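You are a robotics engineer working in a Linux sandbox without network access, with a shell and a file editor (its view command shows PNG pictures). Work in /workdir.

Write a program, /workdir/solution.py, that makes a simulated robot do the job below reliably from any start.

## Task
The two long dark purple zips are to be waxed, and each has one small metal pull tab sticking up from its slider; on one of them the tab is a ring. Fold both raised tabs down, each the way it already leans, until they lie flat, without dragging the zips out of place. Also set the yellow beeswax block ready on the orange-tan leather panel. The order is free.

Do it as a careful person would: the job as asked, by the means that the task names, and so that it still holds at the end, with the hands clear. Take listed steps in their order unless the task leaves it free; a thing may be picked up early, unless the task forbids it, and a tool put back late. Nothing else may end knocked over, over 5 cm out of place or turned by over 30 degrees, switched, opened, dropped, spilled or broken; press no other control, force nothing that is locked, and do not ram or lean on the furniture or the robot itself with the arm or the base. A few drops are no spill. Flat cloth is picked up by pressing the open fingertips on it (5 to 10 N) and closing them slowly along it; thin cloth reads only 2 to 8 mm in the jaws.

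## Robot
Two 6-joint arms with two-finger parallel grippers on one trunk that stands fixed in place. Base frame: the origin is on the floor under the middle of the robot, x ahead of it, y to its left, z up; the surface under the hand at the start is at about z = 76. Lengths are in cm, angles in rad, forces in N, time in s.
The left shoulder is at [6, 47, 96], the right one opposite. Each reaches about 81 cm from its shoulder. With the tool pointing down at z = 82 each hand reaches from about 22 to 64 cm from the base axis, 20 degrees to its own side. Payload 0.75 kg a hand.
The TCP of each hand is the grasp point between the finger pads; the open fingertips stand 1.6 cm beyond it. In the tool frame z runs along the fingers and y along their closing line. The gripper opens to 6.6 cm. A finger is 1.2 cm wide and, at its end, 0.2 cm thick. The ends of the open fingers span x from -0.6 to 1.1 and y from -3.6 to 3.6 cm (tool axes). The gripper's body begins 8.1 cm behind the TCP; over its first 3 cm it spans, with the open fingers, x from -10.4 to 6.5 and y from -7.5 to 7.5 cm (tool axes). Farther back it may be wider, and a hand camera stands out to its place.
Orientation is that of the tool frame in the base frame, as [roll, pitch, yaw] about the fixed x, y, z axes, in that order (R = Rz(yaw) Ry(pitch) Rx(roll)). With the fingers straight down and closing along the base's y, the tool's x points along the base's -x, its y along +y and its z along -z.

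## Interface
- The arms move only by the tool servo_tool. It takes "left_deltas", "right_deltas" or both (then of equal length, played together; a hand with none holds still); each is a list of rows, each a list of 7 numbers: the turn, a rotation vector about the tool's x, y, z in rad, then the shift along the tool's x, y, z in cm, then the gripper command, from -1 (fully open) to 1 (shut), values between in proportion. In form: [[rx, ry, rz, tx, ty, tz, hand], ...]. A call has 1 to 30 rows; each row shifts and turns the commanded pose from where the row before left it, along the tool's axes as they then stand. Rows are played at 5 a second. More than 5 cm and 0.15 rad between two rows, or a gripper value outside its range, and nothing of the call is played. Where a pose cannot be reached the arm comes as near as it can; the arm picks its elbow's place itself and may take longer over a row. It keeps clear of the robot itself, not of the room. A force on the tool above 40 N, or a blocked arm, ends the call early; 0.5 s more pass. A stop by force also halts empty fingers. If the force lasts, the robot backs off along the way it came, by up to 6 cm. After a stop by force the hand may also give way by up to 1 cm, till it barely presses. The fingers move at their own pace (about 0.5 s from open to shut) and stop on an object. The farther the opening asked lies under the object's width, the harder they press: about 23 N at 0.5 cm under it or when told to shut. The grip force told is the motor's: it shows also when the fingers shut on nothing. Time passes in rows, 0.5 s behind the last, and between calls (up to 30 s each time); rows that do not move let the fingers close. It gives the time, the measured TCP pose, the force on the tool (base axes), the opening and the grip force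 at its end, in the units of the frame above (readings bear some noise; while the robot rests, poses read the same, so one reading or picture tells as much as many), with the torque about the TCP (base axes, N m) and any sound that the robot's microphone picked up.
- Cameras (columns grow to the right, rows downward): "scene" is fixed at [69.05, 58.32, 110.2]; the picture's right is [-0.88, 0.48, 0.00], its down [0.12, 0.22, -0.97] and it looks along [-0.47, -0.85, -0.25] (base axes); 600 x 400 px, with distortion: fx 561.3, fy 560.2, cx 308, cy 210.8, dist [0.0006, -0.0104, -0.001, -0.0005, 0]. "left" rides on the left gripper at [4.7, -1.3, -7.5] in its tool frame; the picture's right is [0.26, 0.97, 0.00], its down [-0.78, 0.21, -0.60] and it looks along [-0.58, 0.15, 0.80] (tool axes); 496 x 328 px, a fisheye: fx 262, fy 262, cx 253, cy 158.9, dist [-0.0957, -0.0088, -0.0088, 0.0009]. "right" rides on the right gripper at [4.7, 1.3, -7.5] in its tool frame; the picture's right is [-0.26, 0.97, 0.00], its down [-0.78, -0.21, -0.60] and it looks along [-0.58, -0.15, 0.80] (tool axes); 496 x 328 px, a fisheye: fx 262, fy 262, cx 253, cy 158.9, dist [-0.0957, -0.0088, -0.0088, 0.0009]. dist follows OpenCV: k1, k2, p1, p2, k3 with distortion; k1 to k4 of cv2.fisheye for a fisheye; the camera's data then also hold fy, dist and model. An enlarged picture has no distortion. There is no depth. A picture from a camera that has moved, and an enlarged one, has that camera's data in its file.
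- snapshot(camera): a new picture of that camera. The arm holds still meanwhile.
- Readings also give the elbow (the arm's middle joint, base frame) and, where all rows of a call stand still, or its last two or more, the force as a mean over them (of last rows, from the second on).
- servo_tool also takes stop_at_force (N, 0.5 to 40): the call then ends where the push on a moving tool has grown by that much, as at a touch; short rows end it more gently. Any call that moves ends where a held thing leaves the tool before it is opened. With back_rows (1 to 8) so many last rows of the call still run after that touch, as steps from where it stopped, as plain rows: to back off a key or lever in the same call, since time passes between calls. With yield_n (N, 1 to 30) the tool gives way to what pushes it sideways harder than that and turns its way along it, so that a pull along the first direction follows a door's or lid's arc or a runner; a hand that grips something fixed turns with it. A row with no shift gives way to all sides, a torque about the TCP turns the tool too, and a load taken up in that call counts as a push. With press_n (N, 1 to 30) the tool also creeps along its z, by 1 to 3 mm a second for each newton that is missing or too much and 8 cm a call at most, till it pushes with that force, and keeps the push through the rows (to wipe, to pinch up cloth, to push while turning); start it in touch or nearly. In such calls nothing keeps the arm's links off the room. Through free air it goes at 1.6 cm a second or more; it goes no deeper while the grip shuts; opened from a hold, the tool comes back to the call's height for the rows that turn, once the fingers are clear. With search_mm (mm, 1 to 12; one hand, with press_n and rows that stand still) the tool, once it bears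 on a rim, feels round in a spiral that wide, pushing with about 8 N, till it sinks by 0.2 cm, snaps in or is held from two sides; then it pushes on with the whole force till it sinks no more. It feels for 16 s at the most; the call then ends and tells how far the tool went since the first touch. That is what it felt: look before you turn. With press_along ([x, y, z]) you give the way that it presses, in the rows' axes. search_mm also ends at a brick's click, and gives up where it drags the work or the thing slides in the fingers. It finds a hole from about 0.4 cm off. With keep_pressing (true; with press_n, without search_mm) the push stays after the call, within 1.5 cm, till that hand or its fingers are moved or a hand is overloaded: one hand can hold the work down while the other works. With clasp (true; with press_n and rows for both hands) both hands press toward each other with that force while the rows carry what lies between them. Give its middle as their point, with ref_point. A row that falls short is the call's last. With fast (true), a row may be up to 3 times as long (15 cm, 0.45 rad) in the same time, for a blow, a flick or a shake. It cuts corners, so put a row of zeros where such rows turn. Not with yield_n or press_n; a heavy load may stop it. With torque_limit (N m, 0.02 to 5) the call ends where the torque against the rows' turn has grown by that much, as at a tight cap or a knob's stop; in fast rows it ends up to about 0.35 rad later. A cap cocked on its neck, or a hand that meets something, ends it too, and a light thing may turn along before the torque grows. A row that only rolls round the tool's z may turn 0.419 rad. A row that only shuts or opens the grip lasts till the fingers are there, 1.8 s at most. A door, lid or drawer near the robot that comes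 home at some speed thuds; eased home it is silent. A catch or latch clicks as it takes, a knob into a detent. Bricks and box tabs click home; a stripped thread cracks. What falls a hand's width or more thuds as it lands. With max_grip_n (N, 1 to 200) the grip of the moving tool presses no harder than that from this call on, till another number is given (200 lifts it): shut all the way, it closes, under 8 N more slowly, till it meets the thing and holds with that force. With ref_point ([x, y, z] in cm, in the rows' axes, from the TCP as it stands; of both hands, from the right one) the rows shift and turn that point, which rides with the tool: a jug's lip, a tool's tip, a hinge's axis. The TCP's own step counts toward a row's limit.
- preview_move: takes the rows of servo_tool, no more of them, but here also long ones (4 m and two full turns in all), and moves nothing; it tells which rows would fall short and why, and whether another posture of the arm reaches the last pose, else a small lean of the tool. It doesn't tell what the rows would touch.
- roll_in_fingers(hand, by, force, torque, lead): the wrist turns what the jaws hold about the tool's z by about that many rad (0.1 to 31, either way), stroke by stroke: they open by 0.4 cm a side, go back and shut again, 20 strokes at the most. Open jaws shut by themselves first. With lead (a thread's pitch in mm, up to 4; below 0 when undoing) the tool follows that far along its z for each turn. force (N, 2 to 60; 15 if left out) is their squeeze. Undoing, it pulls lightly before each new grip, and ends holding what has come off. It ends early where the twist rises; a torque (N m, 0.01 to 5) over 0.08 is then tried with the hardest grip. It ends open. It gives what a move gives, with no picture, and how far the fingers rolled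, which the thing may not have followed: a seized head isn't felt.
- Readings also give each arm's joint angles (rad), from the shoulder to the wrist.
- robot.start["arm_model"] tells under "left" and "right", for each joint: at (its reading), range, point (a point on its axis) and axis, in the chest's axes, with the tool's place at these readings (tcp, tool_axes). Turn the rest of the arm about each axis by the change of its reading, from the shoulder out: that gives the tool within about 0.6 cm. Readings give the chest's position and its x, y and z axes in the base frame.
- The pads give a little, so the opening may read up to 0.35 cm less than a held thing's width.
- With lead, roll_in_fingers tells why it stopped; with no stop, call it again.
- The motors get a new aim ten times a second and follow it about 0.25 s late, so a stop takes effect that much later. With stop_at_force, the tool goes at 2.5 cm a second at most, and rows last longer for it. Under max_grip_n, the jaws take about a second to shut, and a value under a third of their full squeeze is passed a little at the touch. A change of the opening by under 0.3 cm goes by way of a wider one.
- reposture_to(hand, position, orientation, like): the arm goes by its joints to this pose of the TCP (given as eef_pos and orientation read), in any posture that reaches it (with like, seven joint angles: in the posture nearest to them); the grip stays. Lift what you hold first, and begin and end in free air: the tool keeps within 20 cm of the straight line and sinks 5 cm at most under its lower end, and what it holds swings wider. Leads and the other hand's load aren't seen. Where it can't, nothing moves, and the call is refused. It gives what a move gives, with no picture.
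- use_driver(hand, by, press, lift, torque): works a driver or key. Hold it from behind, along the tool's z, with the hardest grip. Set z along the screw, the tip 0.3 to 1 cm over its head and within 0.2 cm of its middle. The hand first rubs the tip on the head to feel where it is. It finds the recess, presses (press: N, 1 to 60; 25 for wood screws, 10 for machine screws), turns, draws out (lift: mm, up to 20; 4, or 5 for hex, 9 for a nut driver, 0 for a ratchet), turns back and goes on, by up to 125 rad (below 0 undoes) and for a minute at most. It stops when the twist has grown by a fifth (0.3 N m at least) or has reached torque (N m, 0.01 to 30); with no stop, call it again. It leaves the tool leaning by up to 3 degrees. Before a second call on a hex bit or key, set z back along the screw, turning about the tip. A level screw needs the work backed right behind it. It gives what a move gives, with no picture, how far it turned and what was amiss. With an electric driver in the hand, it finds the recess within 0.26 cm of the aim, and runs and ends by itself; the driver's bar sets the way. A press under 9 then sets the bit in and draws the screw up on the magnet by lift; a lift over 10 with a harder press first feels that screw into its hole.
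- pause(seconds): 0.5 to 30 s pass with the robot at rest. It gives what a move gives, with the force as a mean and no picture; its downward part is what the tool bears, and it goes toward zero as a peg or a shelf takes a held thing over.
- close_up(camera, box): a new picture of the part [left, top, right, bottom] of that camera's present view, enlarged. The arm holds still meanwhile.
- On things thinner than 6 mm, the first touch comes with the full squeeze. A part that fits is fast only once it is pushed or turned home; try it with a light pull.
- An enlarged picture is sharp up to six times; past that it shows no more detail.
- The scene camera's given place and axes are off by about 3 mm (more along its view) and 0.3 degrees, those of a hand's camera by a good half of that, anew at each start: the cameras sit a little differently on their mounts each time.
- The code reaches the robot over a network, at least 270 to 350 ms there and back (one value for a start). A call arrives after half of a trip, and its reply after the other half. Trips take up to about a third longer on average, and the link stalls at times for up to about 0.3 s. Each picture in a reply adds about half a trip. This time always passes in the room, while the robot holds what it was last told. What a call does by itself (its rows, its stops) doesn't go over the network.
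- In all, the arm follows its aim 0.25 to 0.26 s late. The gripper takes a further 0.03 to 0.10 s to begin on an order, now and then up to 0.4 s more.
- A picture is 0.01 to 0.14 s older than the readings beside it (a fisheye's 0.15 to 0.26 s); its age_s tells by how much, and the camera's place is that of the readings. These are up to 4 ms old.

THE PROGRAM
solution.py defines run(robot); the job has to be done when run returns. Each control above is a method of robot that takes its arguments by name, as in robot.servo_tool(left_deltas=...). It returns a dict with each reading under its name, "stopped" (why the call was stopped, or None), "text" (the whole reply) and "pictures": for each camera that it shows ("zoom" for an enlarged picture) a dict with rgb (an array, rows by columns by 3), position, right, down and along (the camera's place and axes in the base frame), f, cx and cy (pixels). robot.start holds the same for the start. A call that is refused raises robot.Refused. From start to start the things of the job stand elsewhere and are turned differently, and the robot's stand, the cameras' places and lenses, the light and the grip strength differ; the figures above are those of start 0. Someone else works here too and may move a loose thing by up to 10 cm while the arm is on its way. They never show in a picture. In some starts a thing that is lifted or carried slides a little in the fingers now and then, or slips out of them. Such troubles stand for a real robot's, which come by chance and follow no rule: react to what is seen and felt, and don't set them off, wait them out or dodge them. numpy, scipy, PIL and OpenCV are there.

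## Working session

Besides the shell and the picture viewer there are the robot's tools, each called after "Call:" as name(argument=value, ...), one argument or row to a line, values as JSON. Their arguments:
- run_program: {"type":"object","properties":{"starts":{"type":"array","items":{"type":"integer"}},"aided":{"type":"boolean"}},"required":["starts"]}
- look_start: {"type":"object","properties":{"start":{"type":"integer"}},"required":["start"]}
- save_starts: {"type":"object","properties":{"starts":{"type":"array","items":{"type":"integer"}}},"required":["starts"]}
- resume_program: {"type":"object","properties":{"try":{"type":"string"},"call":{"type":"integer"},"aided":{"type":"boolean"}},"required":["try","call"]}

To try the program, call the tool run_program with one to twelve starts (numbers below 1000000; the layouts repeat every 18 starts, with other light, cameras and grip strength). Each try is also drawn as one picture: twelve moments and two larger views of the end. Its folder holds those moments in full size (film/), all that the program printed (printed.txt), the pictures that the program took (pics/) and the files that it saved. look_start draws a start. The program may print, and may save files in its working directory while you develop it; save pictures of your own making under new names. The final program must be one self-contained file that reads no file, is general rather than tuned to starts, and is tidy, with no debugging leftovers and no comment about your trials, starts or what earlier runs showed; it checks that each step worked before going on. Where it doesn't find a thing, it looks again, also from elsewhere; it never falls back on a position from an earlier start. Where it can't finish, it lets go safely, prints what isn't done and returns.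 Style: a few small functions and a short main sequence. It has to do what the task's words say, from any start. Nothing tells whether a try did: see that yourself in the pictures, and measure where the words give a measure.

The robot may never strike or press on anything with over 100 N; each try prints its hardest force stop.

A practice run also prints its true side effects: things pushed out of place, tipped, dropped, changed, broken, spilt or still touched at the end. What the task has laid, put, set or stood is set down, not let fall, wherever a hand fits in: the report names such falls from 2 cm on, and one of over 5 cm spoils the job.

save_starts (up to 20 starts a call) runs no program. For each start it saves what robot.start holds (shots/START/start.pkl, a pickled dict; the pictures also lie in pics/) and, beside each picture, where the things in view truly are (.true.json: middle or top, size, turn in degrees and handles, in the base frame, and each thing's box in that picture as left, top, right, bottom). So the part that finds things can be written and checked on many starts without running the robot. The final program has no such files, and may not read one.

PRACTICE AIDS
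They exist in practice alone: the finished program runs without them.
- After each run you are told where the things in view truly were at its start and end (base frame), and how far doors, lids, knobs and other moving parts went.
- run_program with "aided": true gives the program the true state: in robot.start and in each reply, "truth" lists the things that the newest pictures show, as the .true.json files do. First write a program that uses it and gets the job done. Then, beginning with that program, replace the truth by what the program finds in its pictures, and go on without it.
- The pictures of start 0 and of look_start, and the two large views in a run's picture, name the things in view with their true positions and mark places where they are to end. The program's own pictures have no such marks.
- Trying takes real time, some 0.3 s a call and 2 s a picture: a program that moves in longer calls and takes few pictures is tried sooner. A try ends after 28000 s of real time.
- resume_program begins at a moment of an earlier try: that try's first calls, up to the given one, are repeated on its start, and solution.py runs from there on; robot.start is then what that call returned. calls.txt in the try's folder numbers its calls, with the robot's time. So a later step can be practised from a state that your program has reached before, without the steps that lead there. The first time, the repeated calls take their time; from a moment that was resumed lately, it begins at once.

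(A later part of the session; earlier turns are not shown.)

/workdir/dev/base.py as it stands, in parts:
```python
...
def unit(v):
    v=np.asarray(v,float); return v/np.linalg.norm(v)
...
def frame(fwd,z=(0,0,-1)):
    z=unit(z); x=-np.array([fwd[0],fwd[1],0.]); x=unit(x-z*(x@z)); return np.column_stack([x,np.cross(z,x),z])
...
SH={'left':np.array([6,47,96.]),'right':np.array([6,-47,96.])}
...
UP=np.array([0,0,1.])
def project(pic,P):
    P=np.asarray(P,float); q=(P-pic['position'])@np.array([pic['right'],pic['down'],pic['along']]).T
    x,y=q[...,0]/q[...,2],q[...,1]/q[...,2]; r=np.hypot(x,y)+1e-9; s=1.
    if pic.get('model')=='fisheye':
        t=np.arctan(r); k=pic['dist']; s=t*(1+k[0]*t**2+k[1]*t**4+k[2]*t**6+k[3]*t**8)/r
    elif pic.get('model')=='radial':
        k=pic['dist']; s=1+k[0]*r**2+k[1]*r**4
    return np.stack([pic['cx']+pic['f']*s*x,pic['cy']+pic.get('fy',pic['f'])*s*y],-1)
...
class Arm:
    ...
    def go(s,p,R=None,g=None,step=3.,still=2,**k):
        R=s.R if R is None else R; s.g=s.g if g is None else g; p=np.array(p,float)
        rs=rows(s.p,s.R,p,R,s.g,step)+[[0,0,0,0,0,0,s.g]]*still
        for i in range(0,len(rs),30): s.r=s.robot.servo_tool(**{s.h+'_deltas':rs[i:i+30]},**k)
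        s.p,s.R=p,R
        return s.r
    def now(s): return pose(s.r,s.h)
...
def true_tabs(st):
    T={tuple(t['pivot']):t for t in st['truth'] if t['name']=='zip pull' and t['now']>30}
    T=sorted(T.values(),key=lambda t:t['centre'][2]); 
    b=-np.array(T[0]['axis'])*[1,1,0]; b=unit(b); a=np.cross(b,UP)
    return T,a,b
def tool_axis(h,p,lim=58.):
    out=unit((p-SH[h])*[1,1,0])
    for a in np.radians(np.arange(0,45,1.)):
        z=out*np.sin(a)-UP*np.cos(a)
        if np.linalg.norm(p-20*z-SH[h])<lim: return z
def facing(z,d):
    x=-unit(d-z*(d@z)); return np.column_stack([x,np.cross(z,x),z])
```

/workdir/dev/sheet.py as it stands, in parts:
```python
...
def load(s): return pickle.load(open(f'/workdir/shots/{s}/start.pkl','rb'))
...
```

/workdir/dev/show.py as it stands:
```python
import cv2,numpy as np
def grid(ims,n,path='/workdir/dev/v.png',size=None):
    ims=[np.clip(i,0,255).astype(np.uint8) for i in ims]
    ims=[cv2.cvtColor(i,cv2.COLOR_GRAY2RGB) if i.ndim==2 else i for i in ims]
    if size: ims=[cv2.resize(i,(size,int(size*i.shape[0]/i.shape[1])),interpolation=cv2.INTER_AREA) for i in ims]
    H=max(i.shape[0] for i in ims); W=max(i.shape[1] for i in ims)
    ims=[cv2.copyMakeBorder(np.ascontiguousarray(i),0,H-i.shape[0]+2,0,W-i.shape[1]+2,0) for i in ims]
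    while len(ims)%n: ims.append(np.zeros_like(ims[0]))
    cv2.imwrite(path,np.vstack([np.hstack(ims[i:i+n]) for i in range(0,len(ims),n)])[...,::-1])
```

View /workdir/dev/v.png

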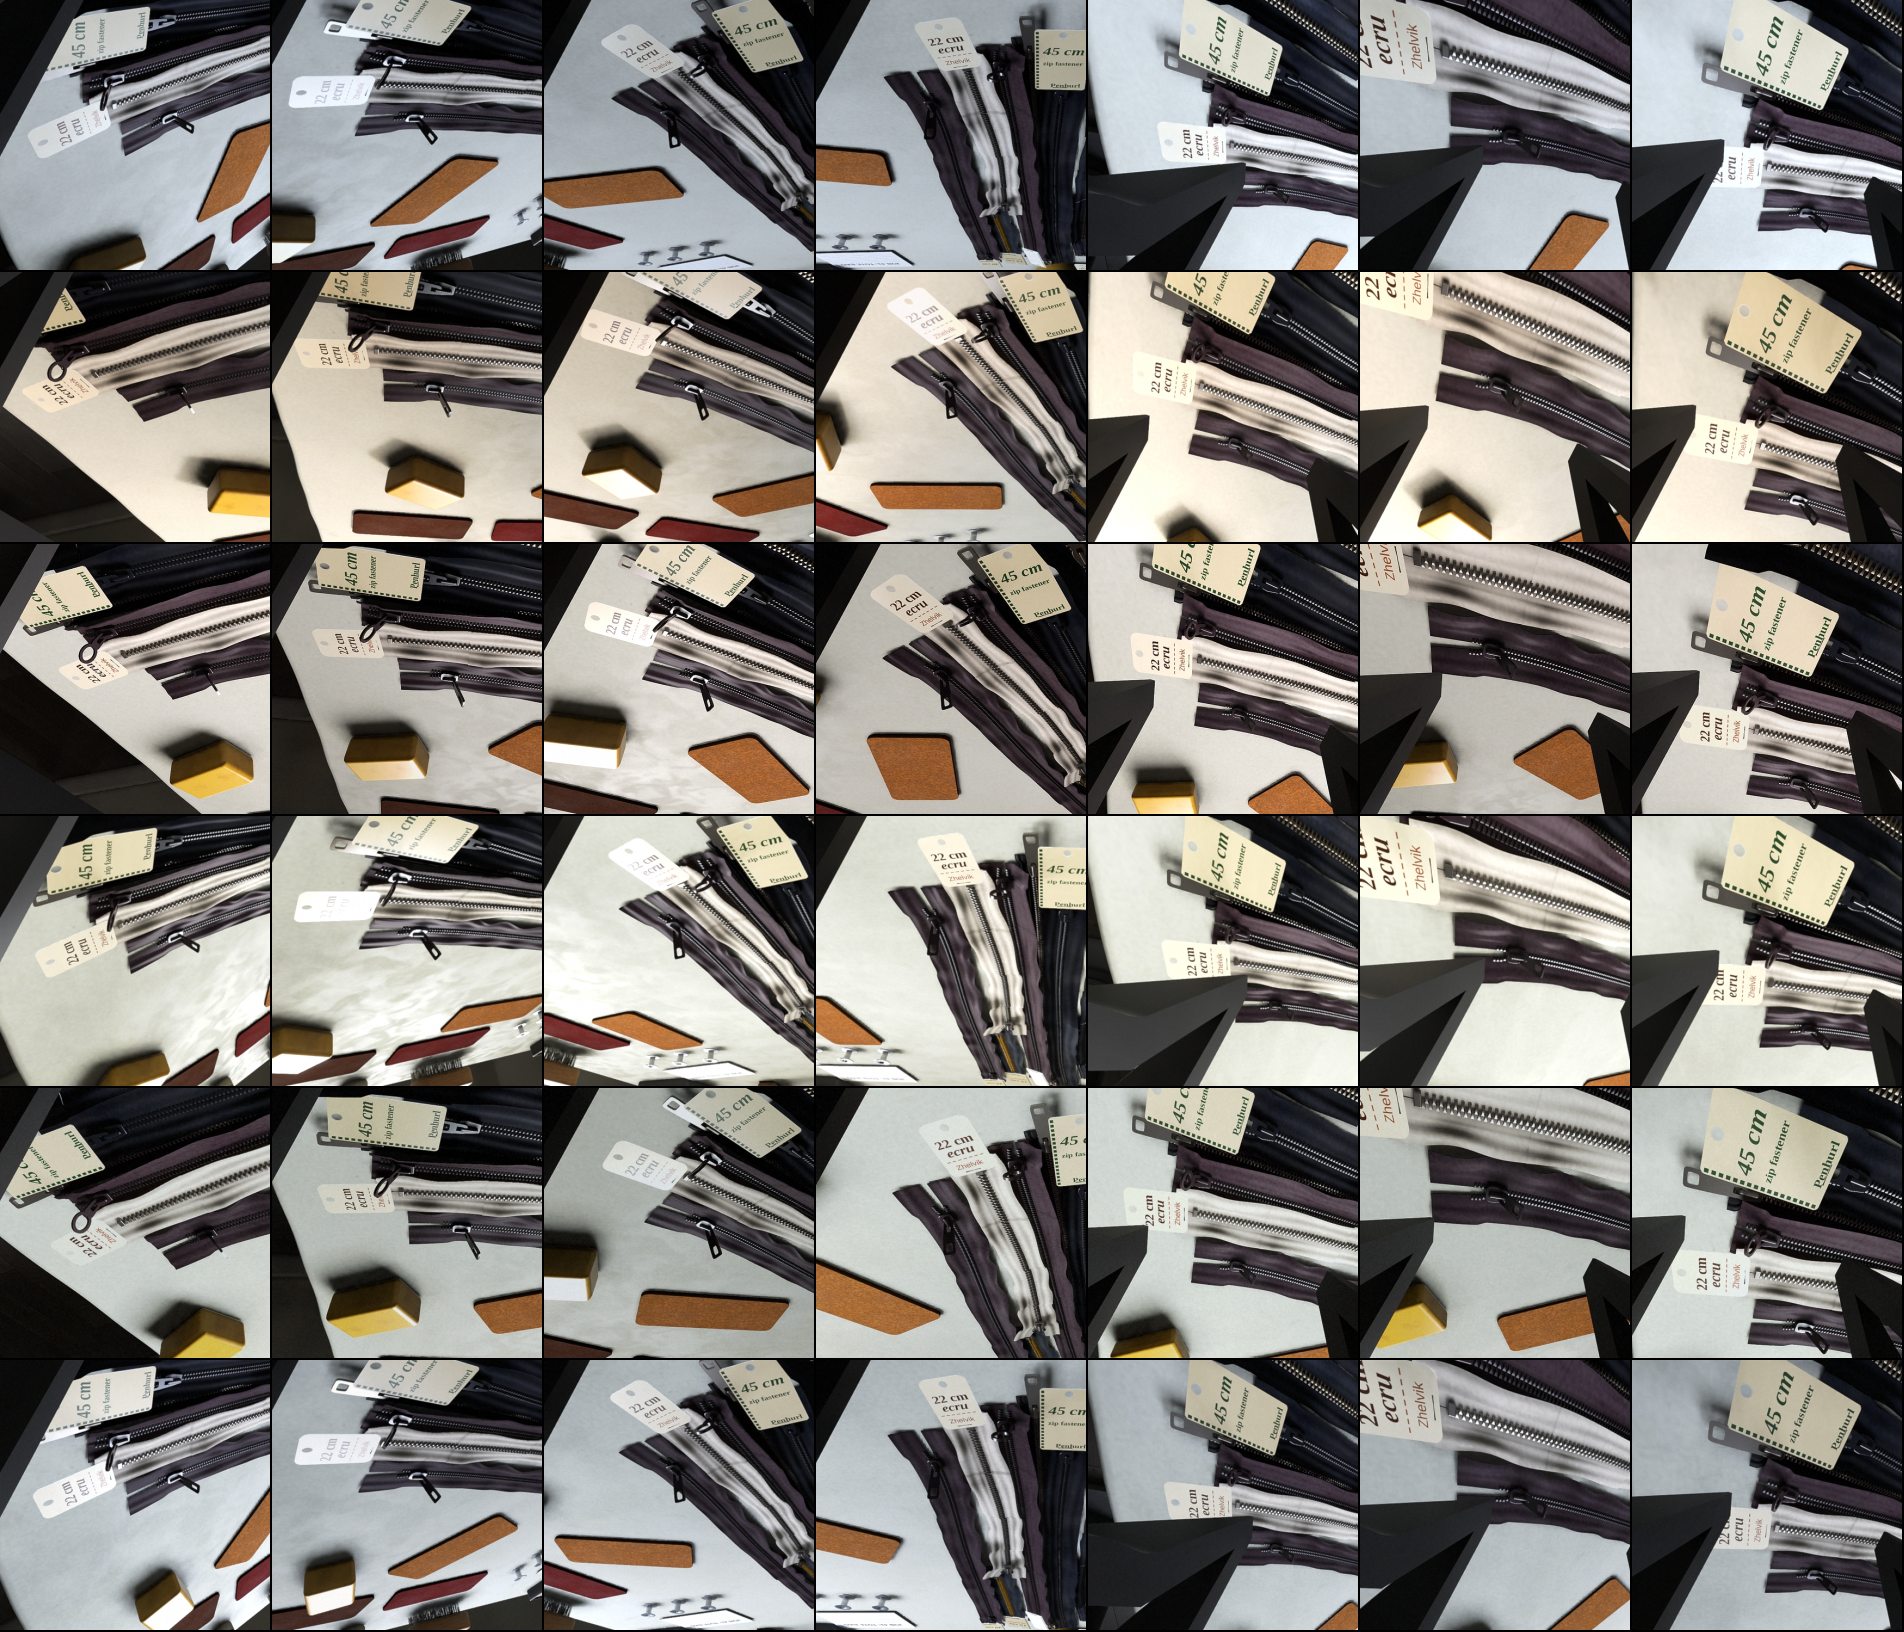

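```bash
cd /workdir; cat > dev/ba.py <<'E'
from base import *
from show import grid
from scipy.optimize import least_squares
from scipy import ndimage as ndi
import itertools,time
CLOTH=76.3
def axes(v): return np.array([v['right'],v['down'],v['along']]).T
def sample(v,P,img=None,fill=0):
    uv=project(v,P).astype(np.float32)
    sh=uv.shape[:-1]; uv=uv.reshape(sh[0],-1,2)
    img=v['rgb'] if img is None else img
    out=cv2.remap(img,uv,None,cv2.INTER_LINEAR,borderValue=fill)
    return out.reshape(*sh,*img.shape[2:])
def plane(c,a,half,step,z=CLOTH):
    s=np.arange(-half,half,step); b=np.cross(UP,a)
    return np.array([c[0],c[1],z])+s[:,None,None]*a+s[None,:,None]*b
def moved(v,x):
    R=Rot.from_rotvec(x[:3]).as_matrix(); t=v['tcp'][0]
    return dict(v,position=t+R@(v['position']-t)+x[3:],right=R@v['right'],down=R@v['down'],along=R@v['along'],tcp=(t+x[3:],R@v['tcp'][1]))
def features(v,G):
    g=cv2.cvtColor(sample(v,G),cv2.COLOR_RGB2GRAY)
    ok=cv2.erode(sample(v,G,np.full(v['rgb'].shape[:2],255,np.uint8))//255,np.ones((9,9)))
    g=(255*(g/255.)**.7).astype(np.uint8)
    sift=cv2.SIFT_create(contrastThreshold=.015)
    kp={k.pt+(round(k.size,1),):k for k in sift.detect(g,ok)}.values()
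    for k in kp: k.angle=0
    kp,d=sift.compute(g,list(kp))
    xy=np.array([k.pt for k in kp])
    P=G[0,0]+xy[:,1:]*(G[1,0]-G[0,0])+xy[:,:1]*(G[0,1]-G[0,0])
    return P,np.sqrt(d/d.sum(1,keepdims=True))
def match(f,g,gate,tol):
    D=np.sqrt(np.maximum(2-2*f[1]@g[1].T,0)); D[np.linalg.norm(f[0][:,None]-g[0],axis=2)>gate]=2
    j=D.argmin(1); s=np.sort(D,1); i=np.nonzero((s[:,0]<.85*s[:,1])&(s[:,0]<.6)&(D.argmin(0)[j]==np.arange(len(j))))[0]
    P,Q=f[0][i],g[0][j[i]]
    if len(P)<8: return P[:0],Q[:0]
    _,inl=cv2.estimateAffine2D(P[:,:2].copy(),Q[:,:2].copy(),ransacReprojThreshold=tol)
    inl=inl.ravel()>0
    if inl.sum()<8: inl[:]=False
    return P[inl],Q[inl]
def align(views,c,a,verbose=False):
    G=plane(c,a,8,.03); x=np.zeros((len(views),6))
    for gate,tol in((4,.4),(.8,.5)):
        cur=[moved(v,xi) for v,xi in zip(views,x)]
        F=[features(v,G) for v in cur]
        I,J,A,B=[],[],[],[]; cnt=np.zeros((len(views),)*2,int)
        for i,j in itertools.combinations(range(len(views)),2):
            P,Q=match(F[i],F[j],gate,tol); cnt[i,j]=cnt[j,i]=len(P)
            I+=[i]*len(P);J+=[j]*len(P);A.append((P-cur[i]['position'])@axes(cur[i]));B.append((Q-cur[j]['position'])@axes(cur[j]))
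        I,J,A,B=np.array(I),np.array(J),np.vstack(A),np.vstack(B)
        def res(x,raw=False):
            x=x.reshape(-1,6); cur=[moved(v,xi) for v,xi in zip(views,x)]
            C=np.array([v['position'] for v in cur]); R=np.array([axes(v) for v in cur])
            out=[]
            for K,r in((I,A),(J,B)):
                d=np.einsum('nij,nj->ni',R[K],r); g=d[:,:2]/d[:,2:]
                out+=[C[K,:2]+g*(CLOTH-C[K,2:]),g]
            d=out[0]-out[2]; e=out[3]-out[1]; n=np.linalg.norm(e,axis=1)+1e-6
            perp=(d[:,0]*e[:,1]-d[:,1]*e[:,0])/n; par=(d*e).sum(1)/n
            if raw: return perp,par/n,out[0]
            size=np.mean(C[:,2]-CLOTH)/np.mean([v['position'][2]-CLOTH for v in views])
            r=np.r_[perp/.03,par/np.hypot(.03,.2*n)]/size
            return np.r_[r/(1+r**2/2)**.25,(x/([.07]*3+[.4]*3)).ravel()]
        x=least_squares(res,x.ravel(),x_scale=np.tile([.05]*3+[1]*3,len(views)),ftol=1e-5).x.reshape(-1,6)
        if verbose: perp,h,_=res(x,True); print(cnt.sum(0),cnt[0],'perp',np.median(abs(perp)).round(3),'h',np.percentile(h,[10,50,90]))
    return [moved(v,xi) for v,xi in zip(views,x)],x
if __name__=='__main__':
    ims=[]
    for s in (2,5,13,16,17,7):
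        L=pickle.load(open(f'/workdir/runs/004_start{s}/log.pkl','rb'))
        c=np.mean([t['pivot'] for t in L['T']],0); t0=time.time()
        V,x=align(L['views'],c,L['a'],True); print(s,time.time()-t0); print(np.c_[np.degrees(x[:,:3]),x[:,3:]].round(1).tolist())
        L['aligned']=V; pickle.dump(L,open(f'/workdir/dev/al{s}.pkl','wb'))
        if s in (2,5,16): ims+=[sample(v,plane(c,L['a'],7,.05)) for v in V]
    grid(ims,7,size=260)
E
cd dev; python3 ba.py
```

```text
[808 787 895 772 952 348 880] [  0 259 148  97 140  33 131] perp 0.009 h [-0.27  0.03  0.11]
[1162 1164 1249 1051 1254  517 1195] [  0 338 202 155 204  70 193] perp 0.012 h [-0.27  0.04  0.14]
2 13.718793153762817
[[-4.9, -0.3, 0.9, 0.2, -0.1, -0.0], [-4.4, -0.7, 1.3, 0.3, -0.0, -0.2], [-3.7, -1.1, 1.6, 0.1, 0.1, -0.5], [-3.5, -1.3, 2.1, -0.2, 0.1, -0.5], [-3.4, -0.2, 1.3, -0.1, -0.0, 0.2], [-3.3, -0.4, 1.6, -0.2, -0.1, 0.2], [-3.7, -0.7, 1.5, -0.1, -0.1, 0.1]]
[473 673 656 675 800 311 774] [  0 128  66  79  86  36  78] perp 0.009 h [-0.22  0.02  0.12]
[636 870 861 835 997 388 971] [  0 168  96 108 119  47  98] perp 0.012 h [-0.28  0.03  0.13]
5 7.904263496398926
[[-1.7, -3.7, 3.3, 0.3, -0.2, 0.1], [-1.7, -4.0, 3.1, 0.4, -0.0, -0.1], [-2.0, -3.9, 3.1, 0.2, 0.1, -0.3], [-2.2, -3.8, 3.2, -0.1, 0.1, -0.5], [-1.4, -3.4, 3.6, -0.3, 0.1, 0.1], [-1.2, -3.1, 3.6, -0.4, -0.1, 0.2], [-1.6, -4.4, 3.5, -0.1, 0.0, -0.0]]
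[701 749 786 743 838 265 878] [  0 149 134 131 124  29 134] perp 0.008 h [-0.26  0.02  0.14]
[ 985 1037 1090 1025 1163  402 1144] [  0 225 182 176 185  44 173] perp 0.018 h [-0.3   0.04  0.22]
13 10.271809101104736
[[0.1, -0.6, 0.3, -0.0, 0.0, 0.3], [0.1, -0.8, 0.6, 0.0, 0.1, -0.1], [0.3, -0.9, 0.8, 0.0, 0.1, -0.3], [0.3, -1.2, 0.8, 0.1, 0.1, -0.5], [1.6, -1.3, 0.6, -0.2, -0.1, 0.2], [1.9, -1.0, 0.4, 0.1, -0.2, 0.2], [0.8, -1.5, 0.7, 0.1, -0.0, 0.0]]
[797 595 770 757 870 291 812] [  0 222 161 118 139  32 125] perp 0.01 h [-0.23  0.02  0.11]
[1094  774  995  977 1069  437 1108] [  0 266 219 158 198  60 193] perp 0.012 h [-0.29  0.04  0.13]
16 7.728336811065674
[[-5.4, 1.2, 0.3, 0.4, 0.1, -0.2], [-5.3, 0.8, 0.6, 0.3, 0.1, -0.3], [-5.3, 0.6, 0.8, -0.0, 0.1, -0.4], [-5.1, 0.4, 1.5, -0.2, 0.1, -0.5], [-3.8, 1.7, 0.4, -0.0, -0.1, 0.2], [-2.9, 0.7, 0.7, -0.3, -0.2, 0.1], [-4.8, 1.0, 0.6, -0.1, -0.1, 0.0]]
[712 700 720 594 919 245 804] [  0 168 130 105 156  30 123] perp 0.008 h [-0.21  0.02  0.11]
[ 919  945  955  803 1245  363 1066] [  0 192 178 120 213  43 173] perp 0.015 h [-0.31  0.04  0.16]
17 9.826390266418457
[[1.4, -4.5, -0.9, 0.3, 0.3, 0.1], [1.1, -4.5, -1.9, 0.1, 0.3, -0.4], [0.7, -4.7, -2.0, -0.2, 0.1, -0.6], [0.5, -4.9, -1.7, -0.4, -0.2, -0.7], [1.1, -4.5, -0.6, -0.0, -0.0, 0.1], [1.3, -3.9, -1.3, 0.2, -0.4, 0.1], [1.0, -5.3, -1.3, 0.1, -0.2, -0.3]]
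[850 839 938 791 831 356 833] [  0 272 162 112 125  40 139] perp 0.009 h [-0.24  0.03  0.11]
[1138 1111 1244 1088 1220  495 1182] [  0 320 220 144 202  64 188] perp 0.014 h [-0.28  0.04  0.13]
7 8.277852058410645
[[-5.0, 0.8, 0.7, 0.4, 0.1, -0.2], [-4.8, 0.2, 1.1, 0.3, 0.1, -0.3], [-4.3, -0.2, 1.6, 0.1, 0.1, -0.4], [-4.1, -0.4, 2.2, -0.1, 0.1, -0.5], [-2.6, 0.8, 1.0, -0.2, -0.1, 0.2], [-0.3, -0.2, 1.3, -0.3, -0.4, -0.0], [-4.0, -0.0, 1.4, -0.2, 0.0, 0.0]]
```

View /workdir/dev/v.png

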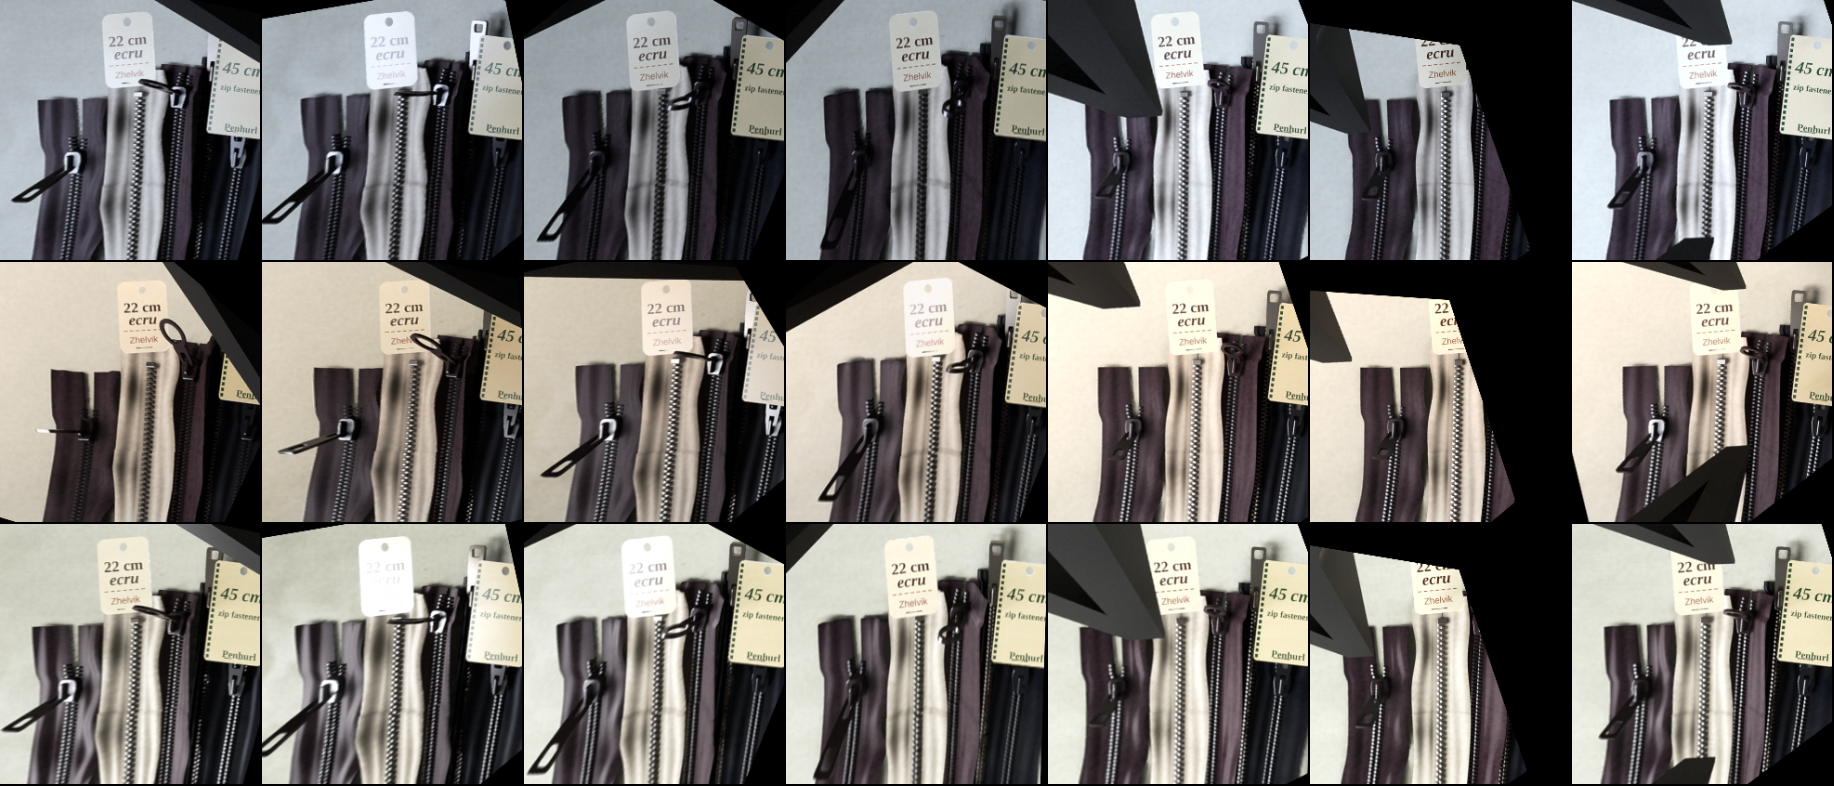

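```bash
cd /workdir/dev; cat > carve.py <<'E'
from ba import *
def tone(v,G):
    g=cv2.GaussianBlur(v['rgb'].astype(np.float32).mean(2),(0,0),.7)
    s=sample(v,G,g,np.nan); lo,hi=np.nanpercentile(s,[15,80])
    return (g-lo)/(hi-lo)
def carve(V,c,a,use):
    step=.05; G=plane(c,a,7,step)
    tones=[tone(v,G) for v in V]
    flat=np.array([sample(v,G,t,np.nan) for v,t in zip(V,tones)])
    light=np.nanmax(np.nan_to_num([cv2.medianBlur(np.nan_to_num(f),5) for f in flat]),0)
    return G,tones,flat,light
if __name__=='__main__':
  ims=[]
  for s in (2,5,13,16,17,7):
    L=pickle.load(open(f'al{s}.pkl','rb')); V=L['aligned']; a=L['a']; c=np.mean([t['pivot'] for t in L['T']],0)
    G,tones,flat,light=carve(V,c,a,0)
    zs=np.arange(76.6,78.7,.05)
    vol=np.array([[sample(v,G+[0,0,z-CLOTH],t,np.nan) for z in zs] for v,t in zip(V,tones)])
    m=np.nanmax(np.nan_to_num(vol),0)
    occ=m<.45
    ims.append(light*255); ims.append(np.where(occ.any(0),(np.arange(len(zs))[:,None,None]*occ).max(0)*6,0))
    for t in L['T']:
        j=int(((np.array(t['pivot'])-G[0,0])@np.cross(UP,a))/.05); i=int(((np.array(t['pivot'])-G[0,0])@a)/.05)
        for w in (m[::-1,i-50:i+50,j-15:j+15].min(2), m[::-1,i-25:i+25,j-50:j+50].min(1)):
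            ims.append(cv2.resize(w*255,None,fx=2.8,fy=5.6,interpolation=cv2.INTER_NEAREST))
  grid(ims,6)
E
python3 carve.py
```

```text
Traceback (most recent call last):
  File "/workdir/dev/carve.py", line 16, in <module>
    G,tones,flat,light=carve(V,c,a,0)
                       ~~~~~^^^^^^^^^
  File "/workdir/dev/carve.py", line 10, in carve
    light=np.nanmax(np.nan_to_num([cv2.medianBlur(np.nan_to_num(f),5) for f in flat]),0)
                                   ~~~~~~~~~~~~~~^^^^^^^^^^^^^^^^^^^^
cv2.error: OpenCV(4.12.0) /io/opencv/modules/imgproc/src/median_blur.simd.hpp:887: error: (-210:Unsupported format or combination of formats)  in function 'medianBlur'
```

View /workdir/dev/v.png

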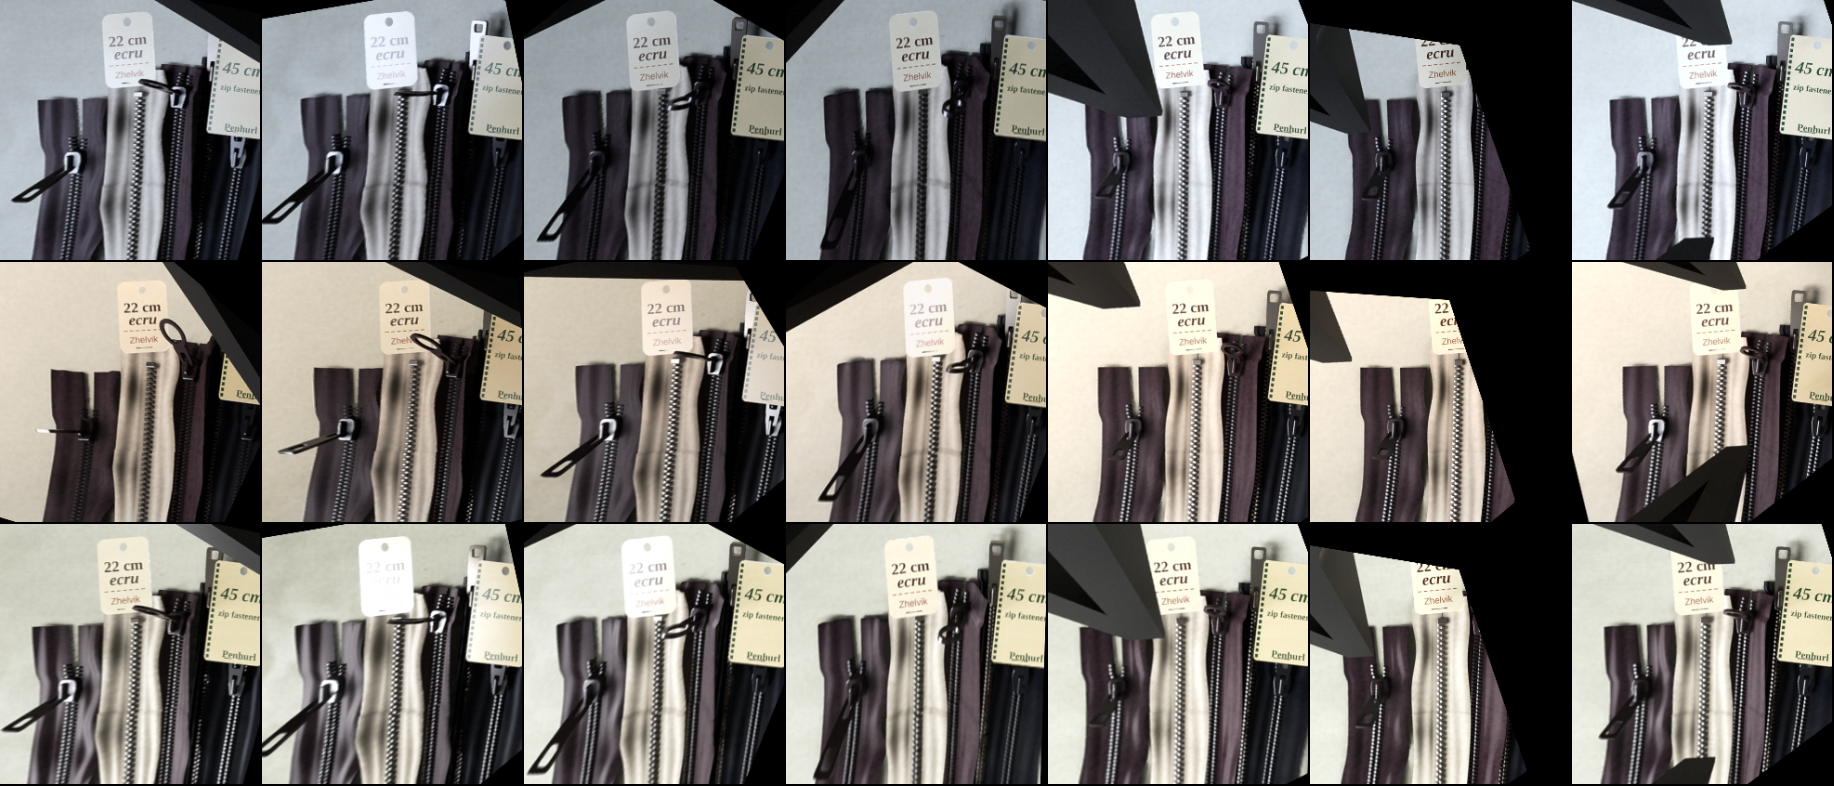

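```bash
cd /workdir/dev; sed -i 's|return (g-lo)/(hi-lo)|return ((g-lo)/(hi-lo)).astype(np.float32)|' carve.py; python3 carve.py && python3 -c "
import cv2; i=cv2.imread('v.png'); cv2.imwrite('v.png',cv2.resize(i,None,fx=.85,fy=.85,interpolation=cv2.INTER_AREA))"
```

```text
(no output)
```

View /workdir/dev/v.png

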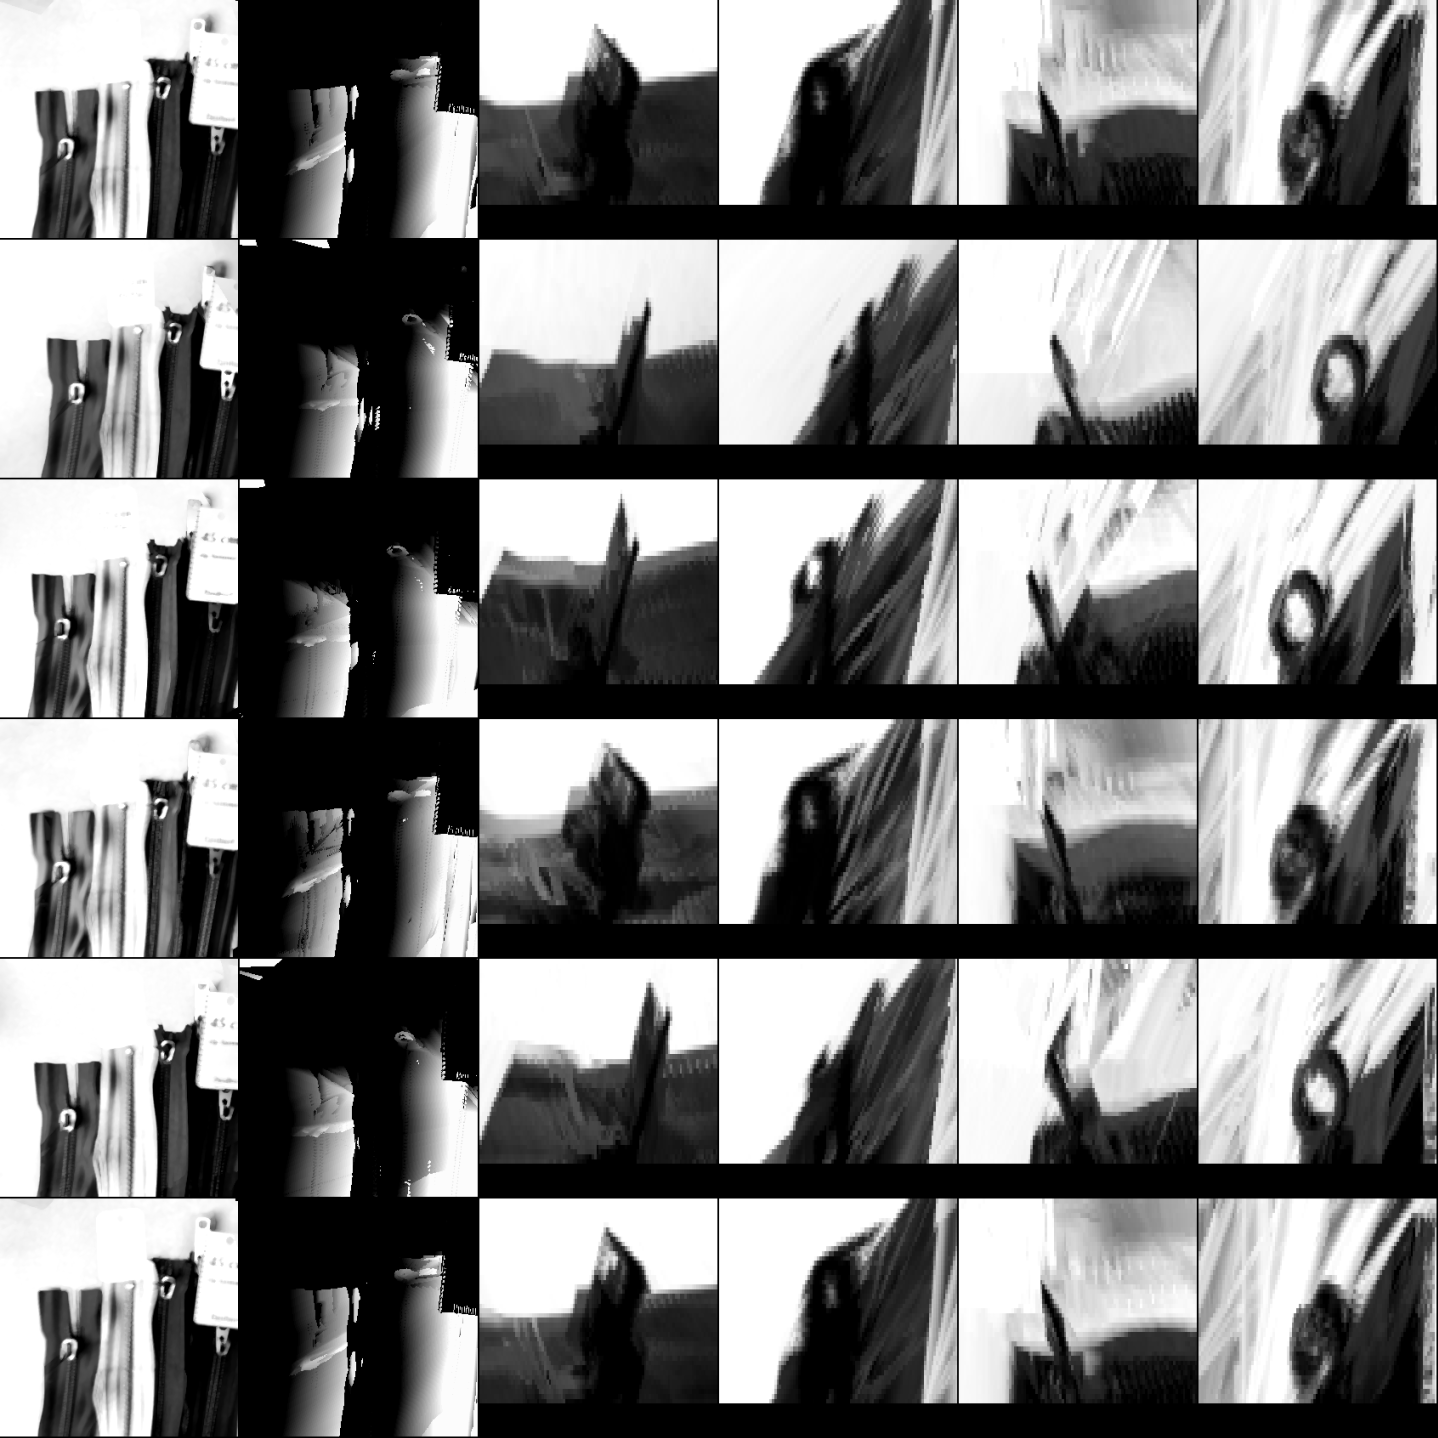

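```bash
cd /workdir; cat >> dev/base.py <<'E'
def fk(m,q,chest=np.array([0,0,96.])):
    R=np.eye(3); t=np.zeros(3); ax=[];pt=[]
    for j in (0,1,3,4,5,6):
        a=R@unit(m['axis'][j]); p=R@m['point'][j]+t; ax.append(a); pt.append(p)
        S=Rot.from_rotvec(a*(q[j]-m['at'][j])).as_matrix(); R=S@R; t=S@(t-p)+p
    tcp=R@m['tcp']+t
    J=np.array([np.r_[np.cross(a,tcp-p),a] for a,p in zip(ax,pt)]).T
    return tcp+chest,R@np.array(m['tool_axes']).T,J
E
cat dev/base.py > solution.py; cat >> solution.py <<'E'
def run(robot):
    st=robot.start
    T,a,b=true_tabs(st)
    c=np.mean([t['pivot'] for t in T],0)
    arms={h:Arm(robot,h) for h in SH}
    park={'left':[28,34,104],'right':[28,-34,104]}
    for h in arms: arms[h].go(park[h],frame([1,0]))
    h='left'; A=arms[h]; m=st['arm_model'][h]
    p=c+[0,0,12]; R=facing(tool_axis(h,p),-b)
    def rep(tag):
        q=A.r[h+'_joint angles']; t,Rm,J=fk(m,q); pm,Rm=A.now()
        e=np.r_[A.p-pm,Rot.from_matrix(A.R@Rm.T).as_rotvec()]
        print(tag,'err',e[:3],'dq',(np.linalg.solve(J,e)*1000).round(0),'q',np.array(q)[[0,1,3,4,5,6]]*1000,'F',A.r[h+'_force'])
    A.go(p,R); rep('arrive')
    for i in range(3): A.go(A.p,still=0); rep('still')
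    for d,n in (([0,0,-.5],5),([0,0,.5],8),([0,0,-.5],8),(a*.4,5),(-a*.4,6)):
        for i in range(n): A.go(A.p+d,still=0); rep(np.round(d,1))
    r=robot.pause(seconds=3); A.r=r; rep('pause')
E
```

```text
(no output)
```

Call:
run_program(
  starts=[4],
  aided=true,
)

```text
start 4: the program ran to its end; ended at 51 s after 39 calls; force stops 0; side effects: none; picture: runs/005_start4/film.png
truly, at the start (base frame, cm): zip pull middle [58.5, 6.4, 77.2], turned to 60.0 degrees (shut 0.0, open 165.0); zip pull middle [58.9, 13.7, 77.3], turned to 60.0 degrees (shut 0.0, open 165.0); beeswax block middle [43.8, -1.9, 77.0], turned -99.0 degrees; stiff leather panel middle [59.5, -13.2, 76.1], turned -166.0 degrees; stiff leather panel middle [38.5, -12.4, 76.1], turned -139.0 degrees; felt dauber middle [37.1, -25.1, 78.7], turned -135.0 degrees; zip pull middle [58.8, 16.6, 76.5], turned to -0.0 degrees (shut 0.0, open 165.0); zip slider middle [59.3, 13.2, 76.2], slid to -0.0 (shut 0.0, open 36.4); zip pull middle [62.8, 19.7, 76.7], turned to -0.0 degrees (shut 0.0, open 165.0); zip tape middle [58.4, 11.0, 76.4], turned to 0.0 degrees (shut 0.0, open 100.0); stiff leather panel middle [49.9, -23.7, 76.1], turned -130.0 degrees; zip tape middle [61.1, 14.0, 76.1], turned to -0.0 degrees (shut 0.0, open 100.0); zip tape middle [60.5, 12.4, 76.3], turned to -0.0 degrees (shut 0.0, open 100.0); zip slider middle [63.6, 18.7, 76.4], slid to 0.0 (shut 0.0, open 31.7); zip tape middle [63.9, 18.5, 76.4], turned to 0.9 degrees (shut 0.0, open 100.0); zip tape middle [63.1, 14.5, 76.3], turned to 0.4 degrees (shut 0.0, open 100.0)
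truly, at the end (base frame, cm): zip pull middle [58.5, 6.4, 77.2], turned to 60.0 degrees (shut 0.0, open 165.0); zip pull middle [58.9, 13.7, 77.3], turned to 60.0 degrees (shut 0.0, open 165.0); beeswax block middle [43.8, -1.9, 77.0], turned -99.0 degrees; stiff leather panel middle [59.5, -13.2, 76.1], turned -166.0 degrees; zip tape middle [58.4, 11.0, 76.4], turned to 0.0 degrees (shut 0.0, open 100.0); zip tape middle [60.5, 12.4, 76.3], turned to -0.0 degrees (shut 0.0, open 100.0); zip slider middle [59.3, 13.2, 76.2], slid to -0.0 (shut 0.0, open 36.4); zip tape middle [57.8, 7.1, 76.2], turned to 0.0 degrees (shut 0.0, open 100.0); zip slider middle [58.1, 6.9, 76.2], slid to 0.0 (shut 0.0, open 31.2); zip tape middle [61.1, 14.0, 76.1], turned to -0.0 degrees (shut 0.0, open 100.0); zip pull middle [58.8, 16.6, 76.5], turned to -0.0 degrees (shut 0.0, open 165.0); zip pull middle [63.5, 14.0, 76.5], turned to -0.0 degrees (shut 0.0, open 165.0); zip tape middle [63.1, 14.5, 76.3], turned to 0.4 degrees (shut 0.0, open 100.0); zip slider middle [64.0, 13.3, 76.2], slid to 0.0 (shut 0.0, open 38.2); zip tape middle [63.2, 6.0, 76.3], turned to -0.0 degrees (shut 0.0, open 100.0); zip tape middle [64.4, 7.8, 76.2], turned to 0.0 degrees (shut 0.0, open 100.0)
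truly, parts that move: zip pull turns from 0 (shut) to 165 (open) degrees: 60 at the start, 60 to 60 on the way, 60 at the end; zip pull turns from 0 (shut) to 165 (open) degrees: 60 at the start, 60 to 60 on the way, 60 at the end; zip pull turns from 0 (shut) to 165 (open) degrees: -0 at the start, -0 to -0 on the way, -0 at the end; zip slider slides from 0 (shut) to 364 (open) mm: -0 at the start, -0 to -0 on the way, -0 at the end; zip pull turns from 0 (shut) to 165 (open) degrees: -0 at the start, -0 to -0 on the way, -0 at the end; zip tape turns from 0 (shut) to 100 (open) degrees: 0 at the start, 0 to 0 on the way, 0 at the end; zip tape turns from 0 (shut) to 100 (open) degrees: -0 at the start, -0 to -0 on the way, -0 at the end; zip tape turns from 0 (shut) to 100 (open) degrees: -0 at the start, -0 to -0 on the way, -0 at the end
29.   1. -21.   5.] q [  611.   913.   761.    -2.  1100. -1749.] F [14.6, -10.0, 3.9]
[ 0.   0.  -0.5] err [-0.1   0.03  0.37] dq [  1. -21.  31.  -0. -22.   5.] q [  611.   913.   771.    -2.  1084. -1749.] F [12.9, -9.1, 4.1]
[ 0.   0.  -0.5] err [-0.08  0.03  0.19] dq [  0. -15.  25.   0. -19.   5.] q [  611.   911.   785.    -2.  1068. -1749.] F [12.4, -8.0, 3.1]
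[ 0.   0.  -0.5] err [-0.18  0.11 -0.3 ] dq [  0. -12.  34.  -0. -24.   4.] q [  611.   913.   785.    -2.  1061. -1749.] F [0.3, 0.9, 3.3]
[ 0.   0.  -0.5] err [-0.19  0.12 -0.48] dq [  0.  -7.  29.  -1. -20.   4.] q [  611.   911.   799.    -2.  1045. -1751.] F [5.3, -4.4, 5.1]
[ 0.   0.  -0.5] err [-0.18  0.1  -0.63] dq [ -0.  -3.  26.   2. -20.   2.] q [  611.   911.   812.    -2.  1030. -1751.] F [5.2, -2.5, 5.6]
[ 0.3 -0.3  0. ] err [-0.08 -0.02 -0.17] dq [  1.  -3.  11.  -1. -10.   5.] q [  611.   935.   780.    -2.  1044. -1749.] F [-23.0, 16.5, -1.4]
[ 0.3 -0.3  0. ] err [-0.12 -0.09 -0.16] dq [  2.  -5.  16.  -1. -14.   6.] q [  611.   960.   733.    -2.  1068. -1749.] F [-25.2, 17.7, -1.1]
[ 0.3 -0.3  0. ] err [-0.07 -0.1  -0.13] dq [ 2. -0.  5. -2. -6.  8.] q [  613.   983.   689.    -2.  1087. -1749.] F [-24.7, 18.7, -0.9]
[ 0.3 -0.3  0. ] err [-0.13 -0.14 -0.19] dq [  4.  -3.  12.  -3. -10.  10.] q [  614.  1011.   634.    -2.  1115. -1749.] F [-25.7, 18.9, -1.9]
[ 0.3 -0.3  0. ] err [-0.14 -0.14 -0.14] dq [  4.  -7.  19.  -2. -15.   9.] q [  614.  1047.   562.    -2.  1152. -1747.] F [-26.1, 18.8, -1.4]
[-0.3  0.3 -0. ] err [-0.   -0.14  1.17] dq [  2. -32.  30.  -1. -18.   8.] q [  614.  1040.   616.    -2.  1124. -1749.] F [19.2, -12.8, 0.0]
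[-0.3  0.3 -0. ] err [ 0.23 -0.17  2.48] dq [  0. -57.  38.  -0. -24.   6.] q [  614.  1033.   667.    -2.  1100. -1749.] F [30.4, -21.5, -3.3]
[-0.3  0.3 -0. ] err [ 0.23 -0.09  2.3 ] dq [ -1. -54.  37.  -0. -24.   5.] q [  614.  1005.   717.    -2.  1075. -1749.] F [28.4, -20.4, -1.4]
[-0.3  0.3 -0. ] err [ 0.3  -0.08  2.33] dq [ -2. -52.  32.   0. -22.   4.] q [  614.   979.   768.    -2.  1051. -1749.] F [27.0, -19.4, -3.1]
[-0.3  0.3 -0. ] err [ 0.29 -0.07  2.22] dq [ -2. -48.  28.   0. -20.   4.] q [  613.   956.   812.    -2.  1030. -1749.] F [26.5, -19.8, -2.9]
[-0.3  0.3 -0. ] err [0.27 0.01 2.21] dq [ -3. -51.  32.   0. -22.   3.] q [  613.   937.   848.    -2.  1012. -1749.] F [26.0, -18.8, -2.8]
pause err [ 0.27 -0.01  2.14] dq [ -2. -47.  28.  -0. -19.   2.] q [  613.   934.   852.     0.  1011. -1749.] F [22.2, -16.4, -3.4]
```

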